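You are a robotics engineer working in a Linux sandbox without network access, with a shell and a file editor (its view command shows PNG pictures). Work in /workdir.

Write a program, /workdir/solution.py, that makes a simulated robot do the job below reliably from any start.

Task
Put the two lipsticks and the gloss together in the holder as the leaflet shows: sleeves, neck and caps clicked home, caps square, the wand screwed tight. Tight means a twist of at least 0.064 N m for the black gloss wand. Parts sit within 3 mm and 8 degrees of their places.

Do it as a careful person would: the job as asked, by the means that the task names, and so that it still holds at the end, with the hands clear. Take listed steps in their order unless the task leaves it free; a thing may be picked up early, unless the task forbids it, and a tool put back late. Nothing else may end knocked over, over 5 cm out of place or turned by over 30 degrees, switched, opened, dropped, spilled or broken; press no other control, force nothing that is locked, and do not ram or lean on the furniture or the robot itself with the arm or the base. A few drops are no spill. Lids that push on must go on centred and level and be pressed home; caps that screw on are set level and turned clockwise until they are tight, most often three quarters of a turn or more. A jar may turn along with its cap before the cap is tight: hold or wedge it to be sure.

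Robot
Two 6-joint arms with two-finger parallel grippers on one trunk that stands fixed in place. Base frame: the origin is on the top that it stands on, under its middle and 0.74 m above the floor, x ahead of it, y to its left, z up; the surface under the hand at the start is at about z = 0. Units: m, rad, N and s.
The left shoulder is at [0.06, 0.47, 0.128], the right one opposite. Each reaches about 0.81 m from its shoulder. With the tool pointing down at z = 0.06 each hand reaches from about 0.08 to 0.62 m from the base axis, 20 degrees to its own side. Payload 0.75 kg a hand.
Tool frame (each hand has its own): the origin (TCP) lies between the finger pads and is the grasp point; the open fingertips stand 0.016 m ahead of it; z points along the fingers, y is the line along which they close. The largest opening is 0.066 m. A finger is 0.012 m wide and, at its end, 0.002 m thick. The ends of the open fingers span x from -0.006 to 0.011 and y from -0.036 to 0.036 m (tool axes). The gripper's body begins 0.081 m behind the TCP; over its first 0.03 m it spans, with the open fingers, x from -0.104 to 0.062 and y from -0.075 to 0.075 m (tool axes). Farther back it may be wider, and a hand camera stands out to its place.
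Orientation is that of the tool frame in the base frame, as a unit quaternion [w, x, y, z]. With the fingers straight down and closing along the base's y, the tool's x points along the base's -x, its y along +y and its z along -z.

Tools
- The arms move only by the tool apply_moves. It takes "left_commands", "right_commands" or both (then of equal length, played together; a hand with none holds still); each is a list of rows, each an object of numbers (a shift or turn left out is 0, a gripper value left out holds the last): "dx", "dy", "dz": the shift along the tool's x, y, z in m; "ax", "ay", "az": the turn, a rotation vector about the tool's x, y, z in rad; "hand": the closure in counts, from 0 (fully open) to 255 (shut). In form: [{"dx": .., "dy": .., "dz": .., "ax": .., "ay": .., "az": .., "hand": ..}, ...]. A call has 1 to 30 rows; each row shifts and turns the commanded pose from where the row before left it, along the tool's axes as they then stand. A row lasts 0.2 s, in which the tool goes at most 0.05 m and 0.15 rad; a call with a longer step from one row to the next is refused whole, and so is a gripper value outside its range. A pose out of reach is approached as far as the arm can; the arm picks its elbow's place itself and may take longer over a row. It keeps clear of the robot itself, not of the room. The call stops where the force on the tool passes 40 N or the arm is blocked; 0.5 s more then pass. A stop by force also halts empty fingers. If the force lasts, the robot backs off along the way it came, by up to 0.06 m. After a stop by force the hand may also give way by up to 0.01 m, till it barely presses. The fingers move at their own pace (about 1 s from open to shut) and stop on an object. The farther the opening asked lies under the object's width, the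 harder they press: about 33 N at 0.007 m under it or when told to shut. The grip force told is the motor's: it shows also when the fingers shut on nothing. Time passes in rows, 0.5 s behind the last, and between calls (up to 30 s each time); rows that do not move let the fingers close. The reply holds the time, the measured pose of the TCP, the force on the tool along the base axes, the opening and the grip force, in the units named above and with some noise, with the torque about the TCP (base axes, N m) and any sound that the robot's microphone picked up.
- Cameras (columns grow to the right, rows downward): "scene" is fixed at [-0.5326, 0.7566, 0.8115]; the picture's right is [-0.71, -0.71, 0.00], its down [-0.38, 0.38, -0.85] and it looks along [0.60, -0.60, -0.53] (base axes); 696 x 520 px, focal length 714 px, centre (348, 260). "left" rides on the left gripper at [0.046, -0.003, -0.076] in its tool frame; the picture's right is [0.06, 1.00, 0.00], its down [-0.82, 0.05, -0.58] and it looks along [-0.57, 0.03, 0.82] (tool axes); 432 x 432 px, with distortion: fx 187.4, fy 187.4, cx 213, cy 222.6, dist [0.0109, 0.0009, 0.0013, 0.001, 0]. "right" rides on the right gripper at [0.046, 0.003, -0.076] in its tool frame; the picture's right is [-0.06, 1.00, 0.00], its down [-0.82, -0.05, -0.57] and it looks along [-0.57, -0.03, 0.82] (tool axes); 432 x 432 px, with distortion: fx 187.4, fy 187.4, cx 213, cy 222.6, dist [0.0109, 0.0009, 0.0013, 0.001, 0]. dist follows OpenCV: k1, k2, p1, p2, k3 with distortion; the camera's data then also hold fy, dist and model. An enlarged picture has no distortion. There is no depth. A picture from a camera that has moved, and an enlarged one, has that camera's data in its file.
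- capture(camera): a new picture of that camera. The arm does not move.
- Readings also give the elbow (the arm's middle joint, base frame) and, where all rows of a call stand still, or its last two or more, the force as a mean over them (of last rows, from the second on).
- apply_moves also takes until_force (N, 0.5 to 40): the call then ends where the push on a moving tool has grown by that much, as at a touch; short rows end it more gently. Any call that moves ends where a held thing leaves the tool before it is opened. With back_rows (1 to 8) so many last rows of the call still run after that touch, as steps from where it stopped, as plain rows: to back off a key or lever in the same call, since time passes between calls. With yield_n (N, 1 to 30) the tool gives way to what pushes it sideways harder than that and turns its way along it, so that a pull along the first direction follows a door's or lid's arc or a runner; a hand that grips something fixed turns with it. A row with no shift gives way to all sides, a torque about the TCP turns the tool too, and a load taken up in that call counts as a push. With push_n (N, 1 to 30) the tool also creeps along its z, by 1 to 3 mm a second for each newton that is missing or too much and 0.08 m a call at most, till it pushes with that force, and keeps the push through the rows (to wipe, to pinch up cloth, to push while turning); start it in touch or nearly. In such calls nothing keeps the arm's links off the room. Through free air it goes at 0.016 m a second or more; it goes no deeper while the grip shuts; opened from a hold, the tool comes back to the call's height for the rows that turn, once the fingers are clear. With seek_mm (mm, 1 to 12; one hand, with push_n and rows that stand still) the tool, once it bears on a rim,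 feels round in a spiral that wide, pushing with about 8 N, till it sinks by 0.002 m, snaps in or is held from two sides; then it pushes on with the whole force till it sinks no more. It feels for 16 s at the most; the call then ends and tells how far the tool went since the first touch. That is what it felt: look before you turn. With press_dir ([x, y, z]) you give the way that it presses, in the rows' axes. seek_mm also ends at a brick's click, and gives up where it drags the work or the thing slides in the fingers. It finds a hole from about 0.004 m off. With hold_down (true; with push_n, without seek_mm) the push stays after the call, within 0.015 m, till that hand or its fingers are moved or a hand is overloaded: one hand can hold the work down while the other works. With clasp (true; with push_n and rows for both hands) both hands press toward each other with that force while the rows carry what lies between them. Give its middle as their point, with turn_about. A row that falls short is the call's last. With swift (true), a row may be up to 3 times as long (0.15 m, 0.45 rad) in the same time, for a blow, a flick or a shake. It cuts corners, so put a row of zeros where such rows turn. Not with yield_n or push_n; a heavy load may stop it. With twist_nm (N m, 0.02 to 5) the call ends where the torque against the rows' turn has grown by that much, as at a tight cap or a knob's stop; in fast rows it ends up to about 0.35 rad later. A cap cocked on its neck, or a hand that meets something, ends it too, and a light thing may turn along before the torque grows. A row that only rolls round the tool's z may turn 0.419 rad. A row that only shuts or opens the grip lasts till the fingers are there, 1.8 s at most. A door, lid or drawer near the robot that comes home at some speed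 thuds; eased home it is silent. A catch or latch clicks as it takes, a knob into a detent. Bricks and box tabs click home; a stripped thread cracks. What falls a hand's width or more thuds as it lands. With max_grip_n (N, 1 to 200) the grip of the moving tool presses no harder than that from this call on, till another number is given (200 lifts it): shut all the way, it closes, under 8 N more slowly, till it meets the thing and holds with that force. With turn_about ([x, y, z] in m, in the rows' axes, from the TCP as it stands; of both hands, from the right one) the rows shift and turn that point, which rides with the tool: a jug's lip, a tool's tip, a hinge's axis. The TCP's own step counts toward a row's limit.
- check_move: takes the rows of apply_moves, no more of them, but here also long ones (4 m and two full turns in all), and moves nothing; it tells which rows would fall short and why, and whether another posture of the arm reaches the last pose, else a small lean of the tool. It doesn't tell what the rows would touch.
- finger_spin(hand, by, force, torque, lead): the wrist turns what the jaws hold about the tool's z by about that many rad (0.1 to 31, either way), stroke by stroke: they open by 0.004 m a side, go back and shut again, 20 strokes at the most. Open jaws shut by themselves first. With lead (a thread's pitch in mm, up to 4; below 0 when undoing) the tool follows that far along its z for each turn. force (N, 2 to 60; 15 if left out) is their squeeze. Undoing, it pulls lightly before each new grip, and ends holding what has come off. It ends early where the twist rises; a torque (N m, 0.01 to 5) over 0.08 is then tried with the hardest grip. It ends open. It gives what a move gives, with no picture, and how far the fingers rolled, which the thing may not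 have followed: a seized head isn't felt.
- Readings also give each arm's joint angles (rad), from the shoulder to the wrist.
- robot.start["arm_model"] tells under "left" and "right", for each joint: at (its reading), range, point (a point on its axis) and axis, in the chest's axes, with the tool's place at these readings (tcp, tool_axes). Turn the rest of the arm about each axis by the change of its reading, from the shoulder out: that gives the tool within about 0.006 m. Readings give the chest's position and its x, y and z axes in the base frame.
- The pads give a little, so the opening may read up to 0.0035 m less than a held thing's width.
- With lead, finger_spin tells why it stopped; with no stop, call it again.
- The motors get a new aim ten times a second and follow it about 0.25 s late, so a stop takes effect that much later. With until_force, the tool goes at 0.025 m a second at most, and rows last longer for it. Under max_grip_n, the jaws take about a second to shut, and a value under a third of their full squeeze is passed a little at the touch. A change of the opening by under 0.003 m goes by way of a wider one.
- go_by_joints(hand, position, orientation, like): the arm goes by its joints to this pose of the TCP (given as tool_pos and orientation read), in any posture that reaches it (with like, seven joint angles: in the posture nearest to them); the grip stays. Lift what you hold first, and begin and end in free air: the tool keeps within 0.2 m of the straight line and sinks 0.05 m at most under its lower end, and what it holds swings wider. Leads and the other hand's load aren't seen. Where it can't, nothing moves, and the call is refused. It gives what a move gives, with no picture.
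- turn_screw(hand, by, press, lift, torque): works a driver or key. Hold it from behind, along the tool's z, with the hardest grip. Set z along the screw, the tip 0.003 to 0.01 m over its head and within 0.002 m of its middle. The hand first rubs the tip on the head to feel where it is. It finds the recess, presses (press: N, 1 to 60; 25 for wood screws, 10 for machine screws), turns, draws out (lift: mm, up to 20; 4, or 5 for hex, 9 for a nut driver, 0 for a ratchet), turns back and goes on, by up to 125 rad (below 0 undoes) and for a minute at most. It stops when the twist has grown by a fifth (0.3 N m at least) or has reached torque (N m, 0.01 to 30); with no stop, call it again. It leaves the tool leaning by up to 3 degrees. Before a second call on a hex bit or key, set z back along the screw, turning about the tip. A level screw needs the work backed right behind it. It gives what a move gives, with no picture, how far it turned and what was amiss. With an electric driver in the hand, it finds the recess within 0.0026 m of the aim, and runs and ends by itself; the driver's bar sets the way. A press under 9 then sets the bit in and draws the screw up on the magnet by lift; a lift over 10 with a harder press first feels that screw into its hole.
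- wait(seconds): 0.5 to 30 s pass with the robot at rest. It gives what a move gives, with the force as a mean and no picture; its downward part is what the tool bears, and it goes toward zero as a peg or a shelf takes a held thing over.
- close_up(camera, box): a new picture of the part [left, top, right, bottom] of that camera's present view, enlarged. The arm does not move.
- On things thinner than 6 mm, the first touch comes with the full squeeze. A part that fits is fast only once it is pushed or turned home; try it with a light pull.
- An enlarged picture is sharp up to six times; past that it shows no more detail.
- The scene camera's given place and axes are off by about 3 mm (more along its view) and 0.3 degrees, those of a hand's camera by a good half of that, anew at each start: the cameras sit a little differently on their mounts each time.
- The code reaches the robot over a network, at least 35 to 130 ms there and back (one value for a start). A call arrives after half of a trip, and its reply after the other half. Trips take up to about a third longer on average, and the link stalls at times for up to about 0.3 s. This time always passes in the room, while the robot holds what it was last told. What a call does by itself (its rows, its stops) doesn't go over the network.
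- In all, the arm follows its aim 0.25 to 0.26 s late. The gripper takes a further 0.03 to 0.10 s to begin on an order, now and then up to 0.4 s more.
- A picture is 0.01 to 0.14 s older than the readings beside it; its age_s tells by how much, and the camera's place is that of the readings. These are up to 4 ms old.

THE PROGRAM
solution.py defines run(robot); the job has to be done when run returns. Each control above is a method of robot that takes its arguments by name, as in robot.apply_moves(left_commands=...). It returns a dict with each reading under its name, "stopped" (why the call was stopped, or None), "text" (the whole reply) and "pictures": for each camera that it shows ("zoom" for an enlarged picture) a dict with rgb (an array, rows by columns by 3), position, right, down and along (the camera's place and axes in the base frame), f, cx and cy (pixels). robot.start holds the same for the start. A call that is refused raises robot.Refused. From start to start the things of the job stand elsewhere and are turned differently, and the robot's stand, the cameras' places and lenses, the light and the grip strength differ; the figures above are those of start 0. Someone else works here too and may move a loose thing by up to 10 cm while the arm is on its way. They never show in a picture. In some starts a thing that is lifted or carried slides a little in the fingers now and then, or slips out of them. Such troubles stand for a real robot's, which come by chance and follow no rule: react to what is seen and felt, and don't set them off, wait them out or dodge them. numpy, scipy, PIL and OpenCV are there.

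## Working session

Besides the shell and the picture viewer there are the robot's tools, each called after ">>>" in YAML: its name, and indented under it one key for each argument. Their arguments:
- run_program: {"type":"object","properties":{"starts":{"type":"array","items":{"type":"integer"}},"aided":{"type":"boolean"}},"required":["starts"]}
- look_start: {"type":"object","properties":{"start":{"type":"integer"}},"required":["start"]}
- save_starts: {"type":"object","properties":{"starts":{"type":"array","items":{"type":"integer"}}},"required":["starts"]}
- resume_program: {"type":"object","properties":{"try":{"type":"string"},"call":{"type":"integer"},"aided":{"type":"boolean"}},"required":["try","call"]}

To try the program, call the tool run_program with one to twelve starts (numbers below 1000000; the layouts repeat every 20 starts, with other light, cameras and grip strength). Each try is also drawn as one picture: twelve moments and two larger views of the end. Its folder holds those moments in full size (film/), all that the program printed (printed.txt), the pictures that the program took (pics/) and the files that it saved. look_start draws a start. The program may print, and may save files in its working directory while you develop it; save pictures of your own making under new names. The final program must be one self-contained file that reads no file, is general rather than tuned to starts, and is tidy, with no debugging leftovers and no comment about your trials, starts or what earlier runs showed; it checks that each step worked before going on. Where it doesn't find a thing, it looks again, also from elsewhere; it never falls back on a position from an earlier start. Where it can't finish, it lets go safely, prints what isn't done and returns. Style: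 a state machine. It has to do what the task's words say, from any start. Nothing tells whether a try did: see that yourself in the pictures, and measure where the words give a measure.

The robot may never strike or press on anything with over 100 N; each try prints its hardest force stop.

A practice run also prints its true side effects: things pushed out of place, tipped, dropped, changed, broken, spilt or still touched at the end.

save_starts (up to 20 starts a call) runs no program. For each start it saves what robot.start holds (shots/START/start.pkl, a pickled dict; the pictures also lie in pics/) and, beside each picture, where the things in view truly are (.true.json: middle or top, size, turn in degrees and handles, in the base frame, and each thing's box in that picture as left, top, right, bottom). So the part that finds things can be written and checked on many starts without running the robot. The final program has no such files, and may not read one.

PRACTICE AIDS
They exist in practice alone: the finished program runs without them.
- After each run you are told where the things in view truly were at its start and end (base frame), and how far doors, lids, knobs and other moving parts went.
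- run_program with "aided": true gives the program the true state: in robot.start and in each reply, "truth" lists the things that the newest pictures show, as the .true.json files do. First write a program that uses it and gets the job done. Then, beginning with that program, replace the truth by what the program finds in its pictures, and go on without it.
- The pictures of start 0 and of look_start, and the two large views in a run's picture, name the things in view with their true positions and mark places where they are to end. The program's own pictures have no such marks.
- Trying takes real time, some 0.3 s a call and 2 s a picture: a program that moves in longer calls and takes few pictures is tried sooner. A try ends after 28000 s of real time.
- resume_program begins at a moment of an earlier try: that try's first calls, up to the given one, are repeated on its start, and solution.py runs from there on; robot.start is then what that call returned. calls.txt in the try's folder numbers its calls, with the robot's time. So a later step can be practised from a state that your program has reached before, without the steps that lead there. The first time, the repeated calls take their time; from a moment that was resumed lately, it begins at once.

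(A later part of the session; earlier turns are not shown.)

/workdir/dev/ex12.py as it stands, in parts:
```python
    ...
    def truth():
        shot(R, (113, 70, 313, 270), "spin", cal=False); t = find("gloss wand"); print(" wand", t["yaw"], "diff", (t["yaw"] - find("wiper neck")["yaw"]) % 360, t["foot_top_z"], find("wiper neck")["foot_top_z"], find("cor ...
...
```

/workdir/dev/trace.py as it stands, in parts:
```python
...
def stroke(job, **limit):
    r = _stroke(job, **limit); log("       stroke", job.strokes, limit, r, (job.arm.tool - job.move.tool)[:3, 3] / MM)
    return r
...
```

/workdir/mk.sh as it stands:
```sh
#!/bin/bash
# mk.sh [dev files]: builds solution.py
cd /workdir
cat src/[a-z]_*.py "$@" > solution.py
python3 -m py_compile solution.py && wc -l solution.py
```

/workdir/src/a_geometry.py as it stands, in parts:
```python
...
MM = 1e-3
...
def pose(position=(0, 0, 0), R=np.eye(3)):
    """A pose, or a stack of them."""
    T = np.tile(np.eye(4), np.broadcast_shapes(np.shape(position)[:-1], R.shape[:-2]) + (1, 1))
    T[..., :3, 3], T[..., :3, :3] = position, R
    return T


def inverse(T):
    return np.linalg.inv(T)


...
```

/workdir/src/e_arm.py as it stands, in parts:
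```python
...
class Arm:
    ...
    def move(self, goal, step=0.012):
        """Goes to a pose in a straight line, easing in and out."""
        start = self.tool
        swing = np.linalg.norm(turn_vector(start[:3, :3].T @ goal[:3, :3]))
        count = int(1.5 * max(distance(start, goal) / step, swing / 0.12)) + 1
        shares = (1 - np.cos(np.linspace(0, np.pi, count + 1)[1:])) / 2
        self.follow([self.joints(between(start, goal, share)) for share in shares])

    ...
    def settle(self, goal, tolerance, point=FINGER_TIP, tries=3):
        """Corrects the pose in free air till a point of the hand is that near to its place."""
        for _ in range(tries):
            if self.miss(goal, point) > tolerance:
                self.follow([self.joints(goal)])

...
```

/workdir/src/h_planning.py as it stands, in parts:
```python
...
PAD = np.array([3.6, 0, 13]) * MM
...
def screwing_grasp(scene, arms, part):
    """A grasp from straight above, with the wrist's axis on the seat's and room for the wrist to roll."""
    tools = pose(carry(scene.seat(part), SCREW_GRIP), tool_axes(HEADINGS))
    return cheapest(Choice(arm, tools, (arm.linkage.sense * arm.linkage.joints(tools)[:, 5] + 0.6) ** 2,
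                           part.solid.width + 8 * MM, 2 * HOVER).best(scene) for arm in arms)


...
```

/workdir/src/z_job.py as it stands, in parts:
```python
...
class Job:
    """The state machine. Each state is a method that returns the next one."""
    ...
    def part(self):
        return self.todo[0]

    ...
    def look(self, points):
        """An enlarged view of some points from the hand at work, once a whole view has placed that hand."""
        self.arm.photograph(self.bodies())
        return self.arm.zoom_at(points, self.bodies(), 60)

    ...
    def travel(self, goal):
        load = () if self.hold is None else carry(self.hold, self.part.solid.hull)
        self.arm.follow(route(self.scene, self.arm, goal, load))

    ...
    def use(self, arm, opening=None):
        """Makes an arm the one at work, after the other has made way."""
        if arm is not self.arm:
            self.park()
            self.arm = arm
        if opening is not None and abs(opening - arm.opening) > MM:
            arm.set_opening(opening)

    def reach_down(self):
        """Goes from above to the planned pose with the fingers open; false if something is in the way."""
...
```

```bash
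cd /workdir; for r in 027 028 029 030 031 032 033; do echo "== $r"; cut -c1-330 runs/${r}_start222/printed.txt | head -60; done
```

```text
== 027
grip [0.4 1.1 0.3] F [0.6, 0.6, 3.9] w 17.5 [] wand [0.7 1.  0. ] t0 y112.0 neck [0.7 1.  0. ] t0 y165.0 tube [ 0.7  0.  -0. ] t0 y-180.0
 side 1.5 [-0.4 -0.1  0.8] F [9.2, 14.0, 1.3] w 17.5 [] wand [-0.4 -1.   0. ] t0 y112.0 neck [-0.4 -1.   0. ] t0 y165.0 tube [-0.4  0.  -0. ] t0 y-180.0
 side 3.0 [-1.2 -1.   0.8] F [9.2, 14.7, 1.5] w 17.5 [] wand [-1.4 -1.   0. ] t0 y112.0 neck [-1.4 -1.   0. ] t1 y165.0 tube [-0.4 -1.  -0. ] t1 y-180.0
 side 4.5 [-1.2 -1.6  1. ] F [9.9, 13.5, 1.1] w 17.5 [] wand [-1.4 -2.   0. ] t1 y112.0 neck [-1.4 -2.   0. ] t1 y165.0 tube [-1.4 -1.  -0. ] t2 y-180.0
 side 6.0 [-3.3 -2.8  1.4] F [8.0, 13.0, 1.8] w 17.5 ['pop'] wand [-3.4 -3.   1. ] t1 y112.0 neck [-3.4 -3.   1. ] t1 y165.0 tube [-1.4 -1.   1. ] t3 y180.0
 back [0.5 0.4 0.9] F [7.6, 11.0, 5.6] w 17.5 ['pop'] wand [0.6 1.  1. ] t1 y112.0 neck [0.6 1.  1. ] t1 y165.0 tube [ 0.6  0.  -0. ] t0 y-180.0
 lift 2 [ 0.1 -0.   3.5] F [-2.2, -3.9, -4.9] w 17.5 ['pop'] wand [0.6 0.  3. ] t1 y112.0 neck [0.6 0.  3. ] t1 y165.0 tube [-0.4  0.  -0. ] t0 y-180.0
resnap(T); let_go()
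                                                    ~~~~~~^^^
  File "solution.py", line 2120, in resnap
    arm.follow([arm.joints(shifted(T, -4 * MM * UP))], learn=False); arm.press(carry(arm.tool, PAD), 4); say(" down", T)
                                                                     ~~~~~~~~~^^^^^^^^^^^^^^^^^^^^^^^^^
  File "solution.py", line 2051, in press
    log("         press", (arm.tool @ job.hold - job.move.tool @ job.hold)[:3, 3] / MM, arm.reply[arm.name + "_ft_force"])
                           ~~~~~~~~~^~~~~~~~~~
ValueError: matmul: Input operand 1 does not have enough dimensions (has 0, gufunc core with signature (n?,k),(k,m?)->(n?,m?) requires 1)

== 028
grip [-0.   0.5  0. ] F [-3.1, -5.0, 2.0] w 17.5 [] wand [-0.3  0.   0. ] t0 y112.0 neck [-0.3  0.   0. ] t0 y165.0 tube [-0.3  0.  -0. ] t0 y-179.0
 side 1.5 [-0.6 -0.9  0.5] F [9.3, 14.4, 0.8] w 17.5 [] wand [-0.3 -1.   0. ] t0 y112.0 neck [-0.3 -1.   0. ] t0 y165.0 tube [-0.3  0.  -0. ] t1 y-180.0
 side 3.0 [-1.1 -1.   0.7] F [9.4, 14.2, 1.0] w 17.5 [] wand [-1.3 -1.   0. ] t0 y112.0 neck [-1.3 -1.   0. ] t0 y165.0 tube [-0.3 -1.  -0. ] t1 y-180.0
 side 4.5 [-1.8 -1.6  0.7] F [8.9, 14.1, 1.4] w 17.5 [] wand [-1.3 -1.   0. ] t1 y112.0 neck [-1.3 -1.   0. ] t1 y165.0 tube [-1.3 -1.  -0. ] t1 y-180.0
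 side 6.0 [-3.8 -2.4  1.3] F [8.7, 12.6, 1.9] w 17.5 ['pop'] wand [-4.4 -2.   1. ] t1 y112.0 neck [-4.4 -2.   1. ] t1 y165.0 tube [-2.4 -1.   1. ] t4 y180.0
 back [0.1 0.6 1. ] F [0.5, 1.7, 5.3] w 17.5 ['pop'] wand [0.6 1.  1. ] t1 y112.0 neck [0.6 1.  1. ] t1 y165.0 tube [ 0.6  0.  -0. ] t0 y180.0
 lift 2 [0.3 0.9 3.3] F [-3.7, -6.8, -4.9] w 17.5 ['pop'] wand [0.6 1.  3. ] t1 y112.0 neck [0.6 1.  3. ] t1 y165.0 tube [-0.4  1.  -0. ] t1 y-180.0
 down [ 0.5  1.3 -0.4] F [2.6, 5.5, 18.0] w 17.5 ['pop'] wand [0.6 1.  0. ] t0 y112.0 neck [0.6 1.  0. ] t0 y165.0 tube [ 0.6  1.  -0. ] t1 y180.0
 lift 4 [0.3 0.5 2.6] F [-0.1, 1.3, -5.8] w 17.5 ['pop'] wand [0.6 0.  3. ] t0 y112.0 neck [0.6 0.  3. ] t0 y165.0 tube [-0.4  0.  -0. ] t0 y-180.0
 down [ 0.6  1.5 -0.6] F [0.2, 0.7, 14.6] w 17.5 ['pop'] wand [0.6 1.  0. ] t0 y112.0 neck [0.6 1.  0. ] t0 y165.0 tube [ 0.6  1.  -0. ] t1 y180.0
 lift 6 [-0.9  0.6  3.6] F [0.4, 2.5, -6.9] w 17.5 ['pop'] wand [-0.4  0.   4. ] t1 y112.0 neck [-0.4  0.   4. ] t1 y165.0 tube [-0.4  0.  -0. ] t0 y-180.0
 down [ 0.4  0.9 -0.5] F [0.1, 2.9, 16.2] w 17.5 ['pop'] wand [0.6 1.  0. ] t0 y111.0 neck [0.6 1.  0. ] t0 y165.0 tube [ 0.6  1.  -0. ] t1 y-180.0
 lift 8 [-0.3 -0.1  7.7] F [-3.0, -6.0, -4.8] w 17.5 ['pop'] wand [-0.4 -1.   8. ] t1 y111.0 neck [-0.4  0.   8. ] t1 y165.0 tube [-0.4  0.  -0. ] t0 y-180.0
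 down [ 0.1  1.1 -0.7] F [-0.5, 0.7, 12.6] w 17.5 ['pop'] wand [0.6 1.  0. ] t0 y111.0 neck [0.6 1.  0. ] t0 y164.0 tube [ 0.6  1.  -0. ] t0 y-180.0
grip [-0.   0.1  0.6] F [-4.3, -8.8, -0.2] w 17.6 [] wand [-0.4  0.   0. ] t0 y111.0 neck [-0.4  0.   0. ] t0 y164.0 tube [-0.4  0.  -0. ] t0 y-180.0
 side 1.5 [-0.6  0.2  0.7] F [7.9, 13.2, 1.7] w 17.6 [] wand [-0.4  1.   0. ] t0 y111.0 neck [-1.4  1.   0. ] t0 y164.0 tube [-0.4  0.  -0. ] t1 y180.0
 side 3.0 [-2.  -1.4  1.1] F [7.9, 13.9, 3.1] w 17.6 [] wand [-2.4 -1.   1. ] t0 y111.0 neck [-2.4 -1.   1. ] t0 y164.0 tube [-1.4 -1.  -0. ] t2 y180.0
 side 4.5 [-3.7 -1.5  1.1] F [9.4, 12.9, 3.7] w 17.6 [] wand [-3.4 -1.   1. ] t0 y111.0 neck [-3.4 -1.   1. ] t0 y164.0 tube [-1.4 -1.  -0. ] t3 y180.0
 side 6.0 [-4.4 -2.1  1.6] F [7.6, 12.3, 2.1] w 17.6 [] wand [-4.4 -2.   1. ] t0 y111.0 neck [-4.4 -2.   1. ] t0 y164.0 tube [-2.4 -1.   1. ] t4 y180.0
 side 7.5 [-5.4 -3.2  2.7] F [9.4, 13.9, 3.5] w 17.6 [] wand [-5.4 -2.9  2. ] t1 y111.0 neck [-5.4 -2.9  2. ] t1 y164.0 tube [-2.4 -1.   1. ] t5 y180.0
 side 9.0 [-7.1 -4.   2.8] F [9.5, 14.5, 3.4] w 17.6 [] wand [-6.4 -2.9  2. ] t1 y111.0 neck [-6.4 -2.9  2. ] t1 y164.0 tube [-3.4 -1.   1. ] t6 y180.0
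 side 10.5 [-7.5 -4.2  2.8] F [9.4, 12.9, 4.0] w 17.6 [] wand [-6.4 -2.9  2. ] t1 y111.0 neck [-6.4 -2.9  2. ] t1 y164.0 tube [-3.4 -1.   1. ] t7 y180.0
 side 12.0 [-8.7 -5.   2.5] F [9.4, 13.9, 3.9] w 17.6 [] wand [-7.4 -3.9  2. ] t2 y110.0 neck [-7.4 -3.9  2. ] t3 y163.0 tube [-3.4 -2.   1. ] t7 y180.0
 side 13.5 [-10.1  -5.7   2.7] F [8.8, 12.7, 2.9] w 17.5 [] wand [-8.4 -3.9  2. ] t4 y110.0 neck [-8.4 -3.9  2. ] t4 y163.0 tube [-3.4 -2.   1. ] t8 y180.0
 side 15.0 [-10.8  -6.9   2.5] F [11.3, 13.4, 3.3] w 17.5 [] wand [-8.4 -4.9  2. ] t5 y110.0 neck [-8.4 -4.9  2. ] t5 y163.0 tube [-3.4 -2.   1. ] t9 y180.0
 side 16.5 [-12.4  -7.5   2.8] F [8.7, 13.4, 2.6] w 17.6 [] wand [-9.4 -4.9  3. ] t6 y109.0 neck [-9.5 -5.9  2. ] t6 y162.0 tube [-4.4 -1.9  1. ] t9 y180.0
 back [ 0.3 -0.2  0.9] F [-4.8, -8.8, 1.3] w 17.5 [] wand [1.6 0.  1. ] t2 y108.0 neck [1.6 0.  1. ] t2 y161.0 tube [ 0.6  0.  -0. ] t2 y-180.0
grip [-0.1 -0.5 -1.8] F [-0.4, -1.7, 2.9] w 17.9 [] wand [-0.4  0.   1. ] t0 y109.0 neck [-0.4  0.   1. ] t0 y162.0 tube [-0.4  0.  -0. ] t0 y-180.0
 side 1.5 [ 0.2 -0.4 -0.6] F [0.2, 1.1, -6.1] w 17.9 [] wand [-0.4  0.   3. ] t0 y109.0 neck [-0.4  0.   2. ] t0 y162.0 tube [-0.4  0.  -0. ] t0 y-180.0
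 side 3.0 [ 0.4 -2.9 -0.2] F [6.7, 14.5, 0.6] w 17.9 [] wand [ 0.6 -2.   3. ] t1 y109.0 neck [ 0.6 -3.   3. ] t1 y162.0 tube [-0.4 -1.  -0. ] t2 y-180.0
 side 4.5 [ 1.2 -3.6 -0.2] F [-5.3, -8.6, -1.7] w 17.9 [] wand [ 1.6 -3.   3. ] t1 y109.0 neck [ 0.6 -3.   3. ] t1 y162.0 tube [ 0.6 -1.   1. ] t3 y-180.0
 side 6.0 [ 2.2 -4.4  0.2] F [-1.1, -1.7, -0.5] w 17.9 [] wand [ 2.5 -4.   3. ] t0 y109.0 neck [ 2.5 -4.   3. ] t0 y162.0 tube [ 0.6 -2.   1. ] t4 y-180.0
 side 7.5 [ 2.4 -6.1 -0. ] F [7.2, 15.1, 1.7] w 17.9 [] wand [ 2.5 -5.   3. ] t0 y109.0 neck [ 2.5 -5.   3. ] t0 y162.0 tube [ 0.6 -2.   1. ] t6 y-180.0
 side 9.0 [ 3.3 -6.3 -0. ] F [6.7, 14.9, -0.2] w 17.9 [] wand [ 2.5 -6.   3. ] t1 y109.0 neck [ 2.5 -6.   3. ] t1 y162.0 tube [ 1.6 -2.   1. ] t6 y-180.0
 side 10.5 [ 3.9 -7.5  0.1] F [7.2, 14.2, 1.1] w 17.9 [] wand [ 3.5 -6.   3. ] t2 y108.0 neck [ 3.5 -6.   3. ] t2 y162.0 tube [ 1.5 -3.   1. ] t6 y-180.0
 side 12.0 [ 4.8 -8.9  0.3] F [6.9, 13.8, 1.9] w 17.9 [] wand [ 3.5 -7.   3. ] t3 y108.0 neck [ 3.5 -7.   3. ] t3 y161.0 tube [ 1.5 -3.   1. ] t7 y-180.0
 side 13.5 [  5.4 -10.9   0.7] F [8.1, 14.7, 0.8] w 17.9 [] wand [ 3.5 -7.   4. ] t5 y107.0 neck [ 3.5 -8.   4. ] t5 y161.0 tube [ 1.5 -3.   1. ] t8 y-180.0
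 side 15.0 [  6.2 -12.    0.6] F [6.6, 14.7, 2.5] w 17.9 [] wand [ 4.5 -8.   4. ] t6 y107.0 neck [ 4.5 -8.   4. ] t7 y160.0 tube [ 1.5 -3.   1. ] t8 y-180.0
 side 16.5 [  7.  -13.    0.5] F [7.4, 14.8, 1.8] w 17.9 [] wand [ 4.5 -8.   4. ] t8 y107.0 neck [ 4.5 -8.   4. ] t8 y160.0 tube [ 1.5 -3.   1. ] t8 y-180.0
 back [ 0.4  0.2 -0.1] F [-6.9, -11.9, -2.7] w 17.6 [] wand [-0.4  3.   3. ] t3 y106.0 neck [-0.4  2.   3. ] t3 y160.0 tube [-0.5  1.  -0. ] t2 y-180.0
== 029
free lag 0.037 Tz 0.01 [1.1 0.1 1.6] w 29.2 [] diff 307.0 wand [-0.3  0.   0. ] t0 y112.  [-0.3  0.  -0. ] t0 y-179.0
free lag 0.089 Tz 0.05 [0.8 0.9 2. ] w 29.2 [] diff 307.0 wand [-0.3  0.   0. ] t0 y112.  [-0.3  0.  -0. ] t0 y-179.0
turn 0 lag 0.110 Tz 0.02 [1.1 0.6 2.2] w 17.9 [] diff 224.0 wand [0.7 0.  0. ] t1 y27.0 ne e [-0.3  0.   1. ] t1 y178.0
turn 1 lag 0.110 Tz 0.07 [1.4 0.6 2.3] w 17.9 [] diff 138.0 wand [0.7 0.  0. ] t1 y-59.0 n e [-0.3  0.   1. ] t1 y178.0
turn 2 lag 0.089 Tz 0.07 [1.5 0.7 2.6] w 18.2 [] diff 53.0 wand [ 0.7  0.  -1. ] t1 y-144 tube [0.7 0.  1. ] t1 y178.0
turn 3 lag 0.047 Tz 0.06 [1.3 0.8 2.6] w 17.6 [] diff 329.0 wand [ 0.6  0.  -1. ] t1 y132. e [-0.4  0.   1. ] t1 y178.0
turn 4 lag 0.110 Tz 0.09 [1.3 0.6 2.6] w 17.8 [] diff 244.0 wand [ 0.6  0.  -2. ] t1 y47.0 e [-0.4  0.   1. ] t1 y178.0
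turn 5 lag 0.110 Tz 0.0 [1.2 0.4 3. ] w 17.7 [] diff 159.0 wand [ 0.6  0.  -2. ] t1 y-38. e [-0.4  0.   1. ] t1 y178.0
turn 6 lag 0.141 Tz 0.03 [1.7 0.5 3.1] w 17.7 [] diff 74.0 wand [ 0.6  0.  -3. ] t1 y-123 tube [0.6 0.  1. ] t1 y178.0
turn 7 lag 0.089 Tz 0.04 [1.8 0.4 3.1] w 18.1 [] diff 349.0 wand [ 0.6  0.  -3. ] t1 y152. tube [0.6 0.  1. ] t1 y178.0
turn 8 lag 0.182 Tz 0.1 [1.7 1.2 3.4] w 17.7 [] diff 307.0 wand [-0.4  1.  -3. ] t1 y86.0 e [-0.4  0.  -0. ] t1 y178.0
turn 9 lag 0.089 Tz 0.08 [1.7 0.9 3.4] w 17.6 [] diff 307.0 wand [-0.4  0.  -4. ] t0 y52.0 e [-0.4  0.  -0. ] t0 y178.0
turn 10 lag 0.162 Tz 0.12 [1.7 1.1 3.5] w 17.7 [] diff 307.0 wand [-0.4  0.  -4. ] t0 y18.0 e [-0.4  0.  -0. ] t0 y178.0
turn 11 lag 0.068 Tz 0.1 [0.8 1.1 2.8] w 17.5 [] diff 307.0 wand [ 0.6  1.  -4. ] t1 y-17. e [-0.4  0.  -0. ] t1 y178.0
free lag 0.089 Tz 0.04 [1.1 1.  3. ] w 27.6 [] diff 307.0 wand [-0.4  0.  -4. ] t0 y-16. e [-0.4  0.  -0. ] t0 y178.0
free lag 0.089 Tz 0.04 [1.  0.9 3.1] w 27.6 [] diff 307.0 wand [-0.4  0.  -4. ] t0 y-16. e [-0.4  0.  -0. ] t0 y178.0
slow lag 0.162 Tz 0.04 [0.8 1.1 3.2] w 17.7 [] diff 307.0 wand [ 0.6  0.  -4. ] t1 y-24. e [-0.4  0.  -0. ] t1 y178.0
slow lag 0.120 Tz 0.08 [0.7 1.2 3.1] w 17.7 [] diff 307.0 wand [ 0.6  0.  -4. ] t1 y-34. e [-0.4  0.  -0. ] t1 y178.0
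slow lag 0.193 Tz 0.06 [0.5 1.  3. ] w 17.7 [] diff 307.0 wand [-0.4  0.  -4. ] t0 y-42. e [-0.4  0.  -0. ] t0 y178.0
slow lag 0.151 Tz 0.05 [0.7 0.9 3. ] w 17.7 [] diff 307.0 wand [ 0.6  0.  -4. ] t0 y-51. e [-0.4  0.  -0. ] t0 y178.0
slow lag 0.141 Tz 0.09 [0.9 1.  3.1] w 17.7 [] diff 306.0 wand [ 0.6  0.  -4. ] t0 y-61. e [-0.4  0.  -0. ] t1 y178.0
slow lag 0.099 Tz 0.07 [0.5 0.8 3.2] w 17.7 [] diff 307.0 wand [-0.4  0.  -4. ] t0 y-70. e [-0.4  0.  -0. ] t0 y178.0
slow lag 0.162 Tz 0.04 [0.8 0.8 3.2] w 17.7 [] diff 307.0 wand [-0.4  0.  -4. ] t0 y-78. e [-0.4  0.  -0. ] t0 y178.0
slow lag 0.141 Tz 0.05 [0.9 0.8 3.2] w 17.7 [] diff 306.0 wand [ 0.6  0.  -4. ] t0 y-88. e [-0.4  0.  -0. ] t0 y178.0
pressed lag 0.150 Tz 0.06 [-0.5 -1.  -0.1] w 18.1 [] diff 307.0 wand [-0.4 -1.  -4. ] t1 y-88. e [-0.4  0.  -0. ] t1 y178.0
pressed lag 0.140 Tz 0.07 [-0.4 -1.1 -0.2] w 17.5 [] diff 306.0 wand [-0.4 -1.  -4. ] t1 y-96. e [-0.4  0.  -0. ] t1 y178.0
pressed lag 0.171 Tz 0.1 [-0.4 -1.  -0.4] w 17.5 [] diff 307.0 wand [-0.4 -1.  -4. ] t1 y-104 e [-0.4  0.  -0. ] t1 y178.0
pressed lag 0.202 Tz 0.09 [-0.4 -1.  -0.4] w 17.5 [] diff 307.0 wand [-0.4 -1.  -4. ] t1 y-113 e [-0.4  0.  -0. ] t1 y178.0
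pressed lag 0.182 Tz 0.13 [-0.3 -0.9 -0.4] w 17.5 [] diff 307.0 wand [-0.4 -1.  -4. ] t1 y-122 e [-0.4  0.  -0. ] t1 y178.0
pressed lag 0.192 Tz 0.11 [-0.3 -1.  -0.5] w 17.5 [] diff 307.0 wand [-0.4 -1.  -4. ] t1 y-131 e [-0.4  0.  -0. ] t1 y178.0
pressed lag 0.130 Tz 0.08 [-0.4 -1.  -0.5] w 17.5 [] diff 307.0 wand [-0.4 -1.  -4. ] t1 y-140 e [-0.4  0.  -0. ] t1 y178.0
pressed lag 0.182 Tz 0.07 [-0.5 -1.  -0.6] w 17.5 [] diff 307.0 wand [-0.4 -1.  -4. ] t1 y-149 e [-0.4  0.  -0. ] t1 y178.0
== 030
free 349/163:7 349/163:11 349/163:8 349/163:14 349/163:3 349/163:3 349/163:9 349/163:6 []
freeback 349/163:-2 349/163:-1 349/163:-3 349/163:-1 349/163:-1 349/163:-4 349/163:-1 349/163:0 []
in 345/163:7 342/163:11 339/163:12 335/163:11 332/163:6 329/162:10 328/160:11 328/157:10 327/154:16 327/151:6 326/148:12 326/145:16 326/141:5 326/138:9 327/134:11 326/131:8 326/128:16 327/124:11 326/121:14 326/118:11 326/114:13 326/111:9 []
out 326/114:-2 326/117:-2 326/120:-8 326/124:-5 326/127:-8 327/130:-5 327/133:-7 327/137:-1 327/140:-2 328/143:-2 328/146:-8 328/149:-4 330/151:-4 333/151:-7 []
in fast 324/144:19 316/135:20 310/124:20 307/112:18 []
out 307/115:1 307/118:-4 307/121:-6 308/124:-3 307/128:-9 307/131:-10 307/135:-5 307/138:-6 307/142:-1 307/145:-5 308/148:-6 307/152:-1 308/155:-2 307/159:-5 []
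in medium 307/143:21 307/126:19 307/111:19 307/98:11 []
out 307/101:1 308/104:-1 307/108:-6 307/111:-6 307/115:-3 307/118:-2 307/122:-5 307/125:-4 308/128:-3 307/132:-3 308/135:-2 307/139:-3 307/142:-3 307/146:-2 []
== 031
grip [-0.  -0.1 -2.1] F [-5.3, -8.0, 0.0] w 17.6 [] wand [-0.3  0.   0. ] t0 y112.0 neck [-0.3  0.   0. ] t0 y165.0 tube [-0.3  0.  -0. ] t0 y-179.0
 side 1.5 [-0.6 -0.  -1.8] F [5.8, 9.7, -1.9] w 17.6 [] wand [-0.3  0.   1. ] t0 y112.0 neck [-0.3  0.   0. ] t0 y165.0 tube [-0.3  0.  -0. ] t0 y-180.0
 side 3.0 [-0.9 -0.9 -0.5] F [9.6, 13.7, 0.0] w 17.6 [] wand [-1.3 -1.   1. ] t0 y112.0 neck [-1.3 -1.   1. ] t0 y165.0 tube [-0.3  0.   1. ] t1 y-180.0
 side 4.5 [-2.6 -1.7 -0.2] F [9.0, 14.0, 0.3] w 17.6 ['pop'] wand [-2.4 -1.   2. ] t0 y112.0 neck [-3.4 -1.   2. ] t0 y165.0 tube [-1.4 -1.  -0. ] t2 y180.0
 back [-0.4 -0.1 -0.5] F [6.5, 11.6, 0.0] w 17.6 ['pop'] wand [-0.4  1.   2. ] t0 y112.0 neck [-0.4  1.   1. ] t0 y165.0 tube [-0.4  0.  -0. ] t0 y180.0
grip [-0.2  0.1 -0.2] F [-3.1, -4.4, 0.2] w 17.1 [] wand [-0.3  0.   2. ] t0 y113.0 neck [-0.3  0.   1. ] t0 y166.0 tube [-0.3  0.  -0. ] t0 y180.0
 lift 10 [-0.1 -0.7 10.1] F [4.5, 8.3, 3.4] w 17.1 ['pop'] wand [-0.4  0.  11. ] t0 y113.0 neck [-0.4  0.  11. ] t0 y166.0 tube [-0.4  0.  -0. ] t0 y180.0
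  level 6 [0.1 0.6 6.7] F [0.3, -1.0, 3.3] w 17.1 ['pop'] wand [-0.4  1.   8. ] t0 y113.0 neck [-0.4  1.   7. ] t0 y166.0 tube [-0.4  0.  -0. ] t0 y180.0
  level 2 [-0.1  0.3  3.2] F [0.3, 1.5, 4.4] w 17.1 ['pop'] wand [-0.4  1.   5. ] t0 y113.0 neck [-0.4  1.   5. ] t0 y166.0 tube [-0.4  0.  -0. ] t0 y180.0
  level -2 [ 0.1  0.5 -0.1] F [0.4, 1.5, 6.6] w 17.1 ['pop'] wand [-0.4  1.   1. ] t0 y113.0 neck [-0.4  1.   1. ] t0 y166.0 tube [-0.4  0.  -0. ] t0 y180.0
 down [-0.2  0.3 -2.4] F [3.3, 5.3, 24.0] w 17.1 ['pop'] wand [-0.4  1.  -1. ] t0 y113.0 neck [-0.4  1.   0. ] t0 y166.0 tube [-0.4  0.  -0. ] t0 y180.0
 lift 14 [-0.3  0.2 14. ] F [2.7, 5.2, -0.4] w 17.1 ['pop'] wand [-0.4  0.  15. ] t0 y113.0 neck [-0.4  0.  15. ] t0 y166.0 tube [-0.4  0.  -0. ] t0 y-180.0
  level 10 [-0.4  0.5  9.6] F [-0.1, 0.2, 3.5] w 17.1 ['pop'] wand [-0.4  1.  11. ] t0 y113.0 neck [-0.4  1.  11. ] t0 y166.0 tube [-0.4  0.  -0. ] t0 y-180.0
  level 6 [-0.3  0.4  5.9] F [0.6, 1.5, 4.1] w 17.1 ['pop'] wand [-0.4  1.   7. ] t0 y113.0 neck [-0.4  1.   7. ] t0 y166.0 tube [-0.4  0.  -0. ] t0 y-180.0
  level 2 [-0.2  0.3  1.9] F [0.2, 0.5, 3.0] w 17.1 ['pop'] wand [-0.4  1.   3. ] t0 y113.0 neck [-0.4  1.   3. ] t0 y166.0 tube [-0.4  0.  -0. ] t0 y-180.0
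  level -2 [-0.   0.9 -1.5] F [0.4, 1.5, 5.7] w 17.1 ['pop'] wand [-0.4  1.   0. ] t0 y113.0 neck [-0.4  1.   0. ] t0 y166.0 tube [-0.4  0.  -0. ] t1 y-180.0
 down [-0.1  0.4 -2.4] F [5.4, 9.4, 27.2] w 17.1 ['pop'] wand [-0.4  1.  -1. ] t0 y113.0 neck [-0.4  0.   0. ] t0 y166.0 tube [-0.4  0.  -0. ] t0 y180.0
 lift 22 [-0.1  0.  21.5] F [0.5, 0.8, -6.1] w 17.1 ['pop'] wand [-0.4  0.  23. ] t0 y113.0 neck [-0.4  0.  23. ] t0 y166.0 tube [-0.4  0.  -0. ] t0 y-180.0
  level 18 [-1.4 -0.4 17.2] F [1.9, 1.4, 3.7] w 17.1 ['pop'] wand [-1.4  0.  18. ] t0 y113.0 neck [-1.4  0.  18. ] t0 y166.0 tube [-0.4  0.  -0. ] t0 y-180.0
  level 14 [-1.5 -0.6 13.8] F [-0.8, 1.9, 5.0] w 17.1 ['pop'] wand [-1.4  0.  15. ] t0 y113.0 neck [-1.4  0.  15. ] t0 y166.0 tube [-0.4  0.  -0. ] t0 y-180.0
  level 10 [-0.9 -0.1 10.7] F [-0.3, 1.5, 4.3] w 17.1 ['pop'] wand [-1.4  0.  12. ] t0 y113.0 neck [-1.4  0.  12. ] t0 y166.0 tube [-0.4  0.  -0. ] t0 y-180.0
  level 6 [-0.9  0.1  6.9] F [0.0, 1.6, 5.1] w 17.1 ['pop'] wand [-1.4  0.   9. ] t0 y113.0 neck [-1.4  0.   9. ] t0 y166.0 tube [-0.4  0.  -0. ] t0 y-180.0
  level 2 [-0.5  0.5  2.2] F [0.0, 1.5, 4.1] w 17.1 ['pop'] wand [-0.4  1.   4. ] t0 y113.0 neck [-0.4  1.   4. ] t0 y166.0 tube [-0.4  0.  -0. ] t1 y-180.0
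  level -2 [-0.1  1.1 -0.9] F [0.7, 2.6, 7.1] w 17.1 ['pop'] wand [-0.4  1.   1. ] t0 y113.0 neck [-0.4  1.   1. ] t0 y166.0 tube [-0.4  1.  -0. ] t1 y-180.0
 down [-0.2  0.3 -2.3] F [3.9, 9.9, 26.3] w 17.1 ['pop'] wand [-0.4  0.  -1. ] t0 y113.0 neck [-0.4  0.   0. ] t0 y166.0 tube [-0.4  0.  -0. ] t0 y-180.0
== 032
grip [-0.1  0.2 -0. ] F [3.0, 4.6, 5.6] w 17.6 [] wand [-0.3  0.   0. ] t0 y112.0 neck [-0.3  0.   0. ] t0 y165.0 tube [-0.3  0.  -0. ] t0 y-179.0
 side 4.5 [-3.4 -2.2  1.2] F [8.9, 13.5, 1.3] w 17.6 ['pop'] wand [-3.3 -2.   2. ] t0 y112.0 neck [-3.3 -2.   1. ] t1 y165.0 tube [-1.3 -1.   1. ] t4 y180.0
grip [ 0.1  0.5 -0.1] F [-0.8, 0.7, 1.6] w 17.4 [] wand [0.7 1.  1. ] t1 y112.0 neck [0.7 1.  1. ] t1 y164.0 tube [-0.3  0.  -0. ] t0 y-180.0
 lift 45 [-0.4 -0.7 45. ] F [-0.7, 1.8, -5.9] w 17.4 [] wand [-0.3  0.  47. ] t1 y112.0 neck [-0.3  0.  47. ] t1 y165.0 tube [-0.3  0.  -0. ] t0 y-180.0
 down [ 0.4  0.1 -2.8] F [2.5, 7.0, 22.1] w 17.4 [] wand [ 0.7  0.  -1. ] t0 y110.0 neck [0.7 0.  0. ] t0 y165.0 tube [-0.3  0.  -0. ] t0 y180.0
 side 9.0 [-5.7 -3.4  0.9] F [10.4, 14.0, 1.7] w 17.4 [] wand [-6.4 -3.   3. ] t1 y110.0 neck [-6.4 -3.   3. ] t1 y164.0 tube [-2.4 -2.   1. ] t6 y180.0
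undone [ 1.6  2.  -2.3] F [-0.3, -0.2, 11.5] w 17.4 [] wand [-0.4  0.   0. ] t0 y155.0 neck [-0.4  0.   0. ] t0 y-155.0 tube [-0.4  0.  -0. ] t0 y-178.0
lifted [ 1.   0.5 12. ] F [1.7, 1.3, -6.1] w 17.4 [] wand [ 0.6  1.  14. ] t0 y155.0 neck [ 0.6  1.  14. ] t0 y-154.0 tube [-0.4  0.  -0. ] t0 y-178.0
 lift 12 [-0.   0.  12.3] F [1.9, 3.7, 2.8] w 17.4 [] wand [-0.4  0.  14. ] t0 y156.0 neck [-0.4  0.  14. ] t0 y-154.0 tube [-0.4  0.  -0. ] t0 y-178.0
 down [ 0.  -0.1 -3. ] F [2.6, 5.5, 21.1] w 17.4 [] wand [-0.4  0.  -1. ] t0 y155.0 neck [-0.4  0.   0. ] t0 y-154.0 tube [-0.4  0.  -0. ] t0 y-179.0
 side 9.0 [-2.1 -7.1  0.4] F [7.7, 16.1, -0.2] w 17.4 [] wand [-2.4 -7.   3. ] t1 y155.0 neck [-2.4 -7.   3. ] t1 y-155.0 tube [-1.4 -3.   1. ] t7 y-180.0
== 033
step 0.3 twist 0.064  rolled 1.19 diff 241 neck 163 [-0.   0.1  0.5] []
step 0.3 twist 0.080  rolled 1.18 diff 173 neck 163 [-0.2  0.   0.7] []
step 0.2 twist 0.064  rolled 1.18 diff 105 neck 163 [-0.2  0.3  1.5] []
step 0.2 twist 0.080  rolled 1.18 diff 37 neck 163 [0.5 0.9 2.6] []
step 0.4 twist 0.080  rolled 1.18 diff 329 neck 163 [0.6 0.7 2.7] []
step 0.1 twist 0.064  rolled 1.18 diff 261 neck 163 [0.5 0.3 3.1] []
step 0.3 twist 0.000  rolled 1.18 diff 194 neck 163 [0.5 0.5 3.1] []
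step 0.3 twist 0.000  rolled 1.18 diff 126 neck 163 [0.4 0.7 3. ] []
step 0.3 twist 0.000  rolled 1.17 diff 58 neck 163 [0.8 0.6 3.5] []
step 0.3 twist 0.000  rolled 1.18 diff 349 neck 163 [0.9 0.6 3.4] []
step 0.3 twist 0.000  rolled 1.17 diff 311 neck 146 [0.7 0.7 3.2] []
step 0.3 twist 0.000  rolled 1.17 diff 307 neck 118 [0.7 0.9 3.2] []
step 0.3 twist 0.000  rolled 1.17 diff 307 neck 87 [0.1 0.6 2.6] []
step 0.1 twist 0.064 row 4 rolled 0.10 diff 307 neck 83 [-0.6  0.8  2.8] []
step 0.1 twist 0.080  rolled 1.19 diff 307 neck 25 [0.9 1.8 4.1] []
step 0.1 twist 0.100  rolled 1.18 diff 307 neck -29 [0.9 1.  5.7] []
step 0.1 twist 0.130  rolled 1.18 diff 307 neck -87 [1.2 1.3 6.9] []
step 0.2 twist 0.064  rolled 1.18 diff 307 neck -84 [ 1.1  2.  10.1] []
step 0.2 twist 0.080  rolled 1.17 diff 307 neck -84 [ 1.2  1.8 10.5] []
step 0.2 twist 0.100  rolled 1.18 diff 307 neck -84 [ 0.9  1.8 10.6] []
step 0.2 twist 0.130  rolled 1.19 diff 307 neck -84 [ 0.8  1.6 10.9] []
step 0.3 twist 0.064  rolled 1.18 diff 307 neck -84 [ 1.1  1.  11. ] []
step 0.3 twist 0.080  rolled 1.17 diff 307 neck -84 [ 1.6  1.6 11.9] []
step 0.3 twist 0.100  rolled 1.19 diff 307 neck -84 [ 1.2  1.6 11.8] []
step 0.3 twist 0.130  rolled 1.18 diff 307 neck -84 [ 0.9  1.4 11.8] []
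step 0.3 twist 0.000  rolled 1.18 diff 307 neck -84 [ 0.9  1.1 12. ] []
```

```bash
cd /workdir; cat dev/mkthaw.py; python3 dev/mkthaw.py runs/038_start312 475; cat > dev/ex27.py <<'E'

def screw(job):
    global SCREWING_SQUEEZE
    SCREWING_SQUEEZE = SQ
    job.move = screwing_grasp(job.scene, job.arms, job.part); job.use(job.move.arm, job.move.opening); job.travel(job.move.hover); job.look(job.part.hull)
    base = job.move.tool = job.move.tool @ pose((0, 0, DEEP * MM)); job.reach_down(); arm = job.arm
    def yaws(): return [job.robot.truth[k]["yaw"] for k in ("black gloss wand", "white wiper neck")]
    def one(tag):
        a = yaws(); arm.settle(job.move.tool, 0.5 * MM, PAD); e = inverse(base) @ arm.tool
        job.stroke(); b = yaws(); r = [c[2] for c in job.robot.calls[-3:]][0]; t = [t for t in r["truth"] if "wand" in t["name"]][0]
        print(tag, e[:3, 3] / MM, "wand %d neck %d diff %d" % ((a[0] - b[0]) % 360, (a[1] - b[1] + 20) % 360 - 20, (b[0] - b[1]) % 360), "w %.1f g %.0f t%d" % (r[arm.name + "_width"] / MM, r[arm.name + "_grip_force"], t["tilt"]), job.sounds)
    for k in range(9): job.stroke()
    for k in range(4): one("run")
    for d in (1.5, 2.5, 3.5):
        for off in ((-d, 0), (0, d), (0, -d), (d, 0)):
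            job.move.tool = base @ pose(np.r_[off, 0] * MM); one(str(off))
            if job.sounds: return
Job.screw = screw
SQ, DEEP = 26, 0
E
./mk.sh dev/trace.py dev/blob.py dev/ex27.py
```

```text
"""mkthaw.py RUN CALL [STATE]: writes dev/blob.py; build with ./mk.sh dev/trace.py dev/blob.py and resume at that call"""
import sys,pickle,zlib,base64,os,numpy as np
run,call=sys.argv[1],int(sys.argv[2])
D=pickle.load(open(f'/workdir/runs/{run}/calls.pkl','rb'))
st=dict(D['start']); st.pop('truth',None); st['pictures']={k:dict(p,rgb=np.zeros((432,432,3),np.uint8)) for k,p in st['pictures'].items()}
S=[s for s in pickle.load(open(f'/workdir/runs/{run}/snaps.pkl','rb')) if s['call']==call and s['state'] in (sys.argv[3:] or [s['state']])][0]; print(S['state'],S['todo'][0])
S['clutter']=S['clutter'][0],S['clutter'][1].clip(-0.05,0.05).astype(np.float16)
open('/workdir/dev/blob.py','w').write('\nBLOB = %r\n'%base64.b64encode(zlib.compress(pickle.dumps(dict(start=st,snap=S)))).decode())
2248 solution.pyTraceback (most recent call last):
  File "/workdir/dev/mkthaw.py", line 4, in <module>
    D=pickle.load(open(f'/workdir/runs/{run}/calls.pkl','rb'))
                  ~~~~^^^^^^^^^^^^^^^^^^^^^^^^^^^^^^^^^^^^^^^
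FileNotFoundError: [Errno 2] No such file or directory: '/workdir/runs/runs/038_start312/calls.pkl'
```

>>> resume_program:
  try: "038_start312"
  call: 475
  aided: true

```text
start 312: the program ran to its end; ended at 661 s after 0 calls; force stops 0; side effects: none; picture: runs/040_start312/film.png
truly, at the start (base frame, m): garnet lipstick case middle [0.161, -0.11, 0.011], turned -66.0 degrees; garnet lipstick bullet middle [0.362, -0.08, 0.026], turned -10.0 degrees; petal lipstick case middle [0.374, -0.008, 0.02], turned -29.0 degrees; petal lipstick bullet middle [0.187, 0.07, 0.026], turned -175.0 degrees; coral gloss tube middle [0.152, -0.223, 0.033], turned -18.0 degrees; gold twist sleeve middle [0.281, 0.272, 0.024], turned -73.0 degrees; garnet lipstick cap middle [0.207, 0.033, 0.034], turned -151.0 degrees; silver twist sleeve middle [0.152, -0.06, 0.008], turned 90.0 degrees; petal lipstick cap middle [0.406, 0.158, 0.034], turned -127.0 degrees; white wiper neck middle [0.126, -0.12, 0.011], turned -114.0 degrees; black gloss wand middle [0.38, -0.225, 0.06], turned 90.0 degrees; steel lipstick holder middle [0.29, -0.01, 0.019], turned -90.0 degrees; green work board middle [0.3, -0.01, 0.035], turned -90.0 degrees; lip set leaflet middle [0.543, -0.045, 0.133], turned -93.0 degrees; white wash cloth middle [0.255, -0.442, 0.019]
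truly, at the end (base frame, m): garnet lipstick case middle [0.29, 0.048, 0.03], turned 90.0 degrees; garnet lipstick bullet middle [0.29, 0.049, 0.07], turned -56.0 degrees; petal lipstick case middle [0.29, -0.01, 0.03], turned -90.0 degrees; petal lipstick bullet middle [0.237, -0.02, 0.014], turned -100.0 degrees; coral gloss tube middle [0.291, -0.068, 0.051], turned -90.0 degrees; gold twist sleeve middle [0.29, 0.048, 0.048], turned -43.0 degrees; garnet lipstick cap middle [0.29, 0.048, 0.068], turned -91.0 degrees; petal lipstick cap middle [0.29, -0.01, 0.068], turned -90.0 degrees; white wiper neck middle [0.291, -0.068, 0.087], turned 165.0 degrees; black gloss wand middle [0.291, -0.068, 0.082], turned 65.0 degrees; steel lipstick holder middle [0.29, -0.01, 0.019], turned -90.0 degrees; green work board middle [0.3, -0.01, 0.035], turned -90.0 degrees; lip set leaflet middle [0.543, -0.045, 0.133], turned -93.0 degrees; white wash cloth middle [0.255, -0.442, 0.019]
Traceback (most recent call last):
  File "solution.py", line 2217, in run
    try: job.run()
         ~~~~~~~^^
  File "solution.py", line 1697, in run
    state = state()
  File "solution.py", line 2216, in <lambda>
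    if BLOB: job.orient = lambda: restore(job, B["snap"])
                                               ~^^^^^^^^
KeyError: 'snap'
```

```bash
cd /workdir; python3 dev/mkthaw.py 038_start312 475; ./mk.sh dev/trace.py dev/blob.py dev/ex27.py
```

```text
screw gloss wand
2248 solution.py
```

>>> resume_program:
  try: "038_start312"
  call: 475
  aided: true

```text
start 312: the program ran to its end; ended at 1020 s after 313 calls; force stops 0; side effects: none; picture: runs/041_start312/film.png
truly, at the start (base frame, m): garnet lipstick case middle [0.161, -0.11, 0.011], turned -66.0 degrees; garnet lipstick bullet middle [0.362, -0.08, 0.026], turned -10.0 degrees; petal lipstick case middle [0.374, -0.008, 0.02], turned -29.0 degrees; petal lipstick bullet middle [0.187, 0.07, 0.026], turned -175.0 degrees; coral gloss tube middle [0.152, -0.223, 0.033], turned -18.0 degrees; gold twist sleeve middle [0.281, 0.272, 0.024], turned -73.0 degrees; garnet lipstick cap middle [0.207, 0.033, 0.034], turned -151.0 degrees; silver twist sleeve middle [0.152, -0.06, 0.008], turned 90.0 degrees; petal lipstick cap middle [0.406, 0.158, 0.034], turned -127.0 degrees; white wiper neck middle [0.126, -0.12, 0.011], turned -114.0 degrees; black gloss wand middle [0.38, -0.225, 0.06], turned 90.0 degrees; steel lipstick holder middle [0.29, -0.01, 0.019], turned -90.0 degrees; green work board middle [0.3, -0.01, 0.035], turned -90.0 degrees; lip set leaflet middle [0.543, -0.045, 0.133], turned -93.0 degrees; white wash cloth middle [0.255, -0.442, 0.019]
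truly, at the end (base frame, m): garnet lipstick case middle [0.29, 0.048, 0.03], turned 90.0 degrees; petal lipstick case middle [0.29, -0.01, 0.03], turned -90.0 degrees; petal lipstick bullet middle [0.237, -0.02, 0.014], turned -100.0 degrees; coral gloss tube middle [0.29, -0.068, 0.051], turned -90.0 degrees; garnet lipstick cap middle [0.29, 0.048, 0.068], turned -91.0 degrees; petal lipstick cap middle [0.29, -0.01, 0.068], turned -90.0 degrees; white wiper neck middle [0.29, -0.068, 0.088], turned -89.0 degrees; black gloss wand middle [0.29, -0.067, 0.079], turned 170.0 degrees; steel lipstick holder middle [0.29, -0.01, 0.019], turned -90.0 degrees; green work board middle [0.3, -0.01, 0.035], turned -90.0 degrees; lip set leaflet middle [0.543, -0.045, 0.133], turned -93.0 degrees; white wash cloth middle [0.255, -0.442, 0.019]
run [ 0.5 -0.3 -0.8] wand 68 neck -1 diff 301 w 17.7 g 23 t0 []
run [-0.   0.2  0.3] wand 64 neck 23 diff 260 w 17.3 g 22 t0 []
run [-0.1  0.   0.2] wand 45 neck 45 diff 260 w 17.5 g 24 t0 []
run [-0.2  0.  -0.3] wand 44 neck 43 diff 259 w 17.4 g 22 t0 []
(-1.5, 0) [-1.8 -0.1  0.3] wand 43 neck 44 diff 260 w 17.6 g 23 t0 []
(0, 1.5) [-0.2  1.3 -0.3] wand 42 neck 41 diff 259 w 17.5 g 25 t0 []
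(0, -1.5) [-0.4 -1.9 -2.1] wand 37 neck 38 diff 260 w 17.3 g 23 t3 []
(1.5, 0) [1.8 0.3 1. ] wand 33 neck 32 diff 259 w 16.3 g 22 t2 []
(-2.5, 0) [-1.9 -0.1  0.2] wand 44 neck 45 diff 260 w 17.8 g 24 t0 []
(0, 2.5) [ 0.1  2.3 -0.3] wand 39 neck 38 diff 259 w 17.3 g 24 t0 []
(0, -2.5) [-0.1 -2.6 -0.1] wand 38 neck 38 diff 259 w 17.4 g 23 t1 []
(2.5, 0) [2.4 0.5 0.5] wand 33 neck 33 diff 259 w 15.5 g 33 t3 []
(-3.5, 0) [-3.8 -0.1 -0.8] wand 44 neck 44 diff 259 w 17.7 g 23 t1 []
(0, 3.5) [1.5 4.  0.1] wand 36 neck 37 diff 260 w 16.1 g 30 t1 []
(0, -3.5) [-0.4 -3.2 -0.3] wand 37 neck 36 diff 259 w 17.8 g 22 t2 []
Interrupted: stopped in row 4 (right hand): the held thing left the tool; the commanded pose is now the measured one
run [-0.2 -0.1  0.6] wand 39 neck 40 diff 260 w 16.9 g 22 t3 []
run [-0.1  1.4 -0.1] wand 45 neck 44 diff 259 w 17.5 g 22 t0 []
run [ 0.7  1.6 -0.4] wand 40 neck 41 diff 260 w 17.3 g 22 t1 []
run [-0.5  0.2 -0.3] wand 44 neck 44 diff 260 w 18.0 g 23 t0 []
(-1.5, 0) [-1.6  0.2 -0.1] wand 43 neck 43 diff 260 w 17.5 g 23 t0 []
(0, 1.5) [0.6 2.1 0.6] wand 38 neck 38 diff 260 w 17.3 g 23 t1 []
(0, -1.5) [ 0.  -2.2 -0.9] wand 30 neck 30 diff 260 w 16.8 g 23 t4 []
(1.5, 0) [ 1.7 -0.   0.3] wand 28 neck 27 diff 259 w 15.8 g 30 t3 []
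(-2.5, 0) [-2.7 -0.6 -0.3] wand 42 neck 42 diff 259 w 18.1 g 24 t0 []
(0, 2.5) [-0.1  3.3  0.8] wand 63 neck 63 diff 259 w 17.6 g 24 t2 ['pop']
Not done: gloss wand.
```

```bash
cd /workdir; cat dev/dumps.py; cat dev/sheet.py; cat dev/lib.py | head -40; ls runs/03[5-8]*/{dumps,snaps}.pkl | wc -l; ls runs/03[5-8]*/snaps.pkl; df -h . | tail -1; du -sh runs
```

```text
from lib import *
def unpack(d):
    P=d['pose']; v=View(dict(rgb=cv2.imdecode(d['png'],1),f=d['focal'],cx=d['centre'][0]+.5,cy=d['centre'][1]+.5,position=P[:3,3],right=P[:3,0],down=P[:3,1],along=P[:3,2]))
    v.cast=d['cast']; v.hidden=cv2.imdecode(d['hidden'],0); v.agreement=d['agreement']; return v
def dumps(run): return pickle.load(open(f'/workdir/runs/{run}/dumps.pkl','rb'))
def part_named(n): return [p for p in leaflet_parts() if p.name==n][0]
def scene_of(d):
    cal=Calibration(); cal.x=d['x']; sc=Scene(cal,leaflet_parts()); sc.leaflet=cal.board@flat_pose(0.2,0,0)
    for p in sc.parts: p.pose=d['others'].get(p.name)
    return sc,[p for p in sc.parts if p.name==d['name']][0]
import sys,pickle,numpy as np,cv2
def sheet(ims,cols,size,labels=None,path='/tmp/a.png'):
    rows=(len(ims)+cols-1)//cols
    W,H=(size,size) if np.isscalar(size) else size
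    out=np.zeros((rows*H,cols*W,3),np.uint8)
    for i,im in enumerate(ims):
        t=cv2.resize(np.ascontiguousarray(im),(W,H),interpolation=cv2.INTER_AREA if im.shape[1]>W else cv2.INTER_CUBIC)
        if labels: cv2.putText(t,str(labels[i]),(2,12),0,0.42,(255,255,0),1)
        out[i//cols*H:(i//cols+1)*H,i%cols*W:(i%cols+1)*W]=t
    cv2.imwrite(path,out[...,::-1])
import glob,pickle,sys,time
for f in sorted(glob.glob('/workdir/src/[a-z]_*.py')): exec(compile(open(f).read(),f,'exec'))
from sheet import sheet
np.set_printoptions(precision=3,suppress=True,linewidth=200)
class FakeRobot:
    def __init__(s,start): s.start=start
def dots(view,shape,T,im=None,col=(255,255,0),scale=2):
    if im is None: im=cv2.resize(view.rgb,None,fx=scale,fy=scale,interpolation=cv2.INTER_CUBIC)
    P=shape.edges(inverse(T)[:3,3],False)[0]; Q=carry(T,P)
    for u in view.pixels(Q[Q[:,2]>0.02]):
        if abs(u).max()<2000: cv2.circle(im,tuple(((u+.5)*scale-.5).round().astype(int)),1,col,-1)
    return im
29
runs/037_start251/snaps.pkl
runs/037_start253/snaps.pkl
runs/037_start262/snaps.pkl
runs/037_start268/snaps.pkl
runs/037_start269/snaps.pkl
runs/037_start270/snaps.pkl
runs/038_start300/snaps.pkl
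runs/038_start301/snaps.pkl
runs/038_start306/snaps.pkl
runs/038_start307/snaps.pkl
runs/038_start312/snaps.pkl
runs/038_start316/snaps.pkl
/dev/vda        252G  4.7G   77G   6% /
2.7G	runs
```

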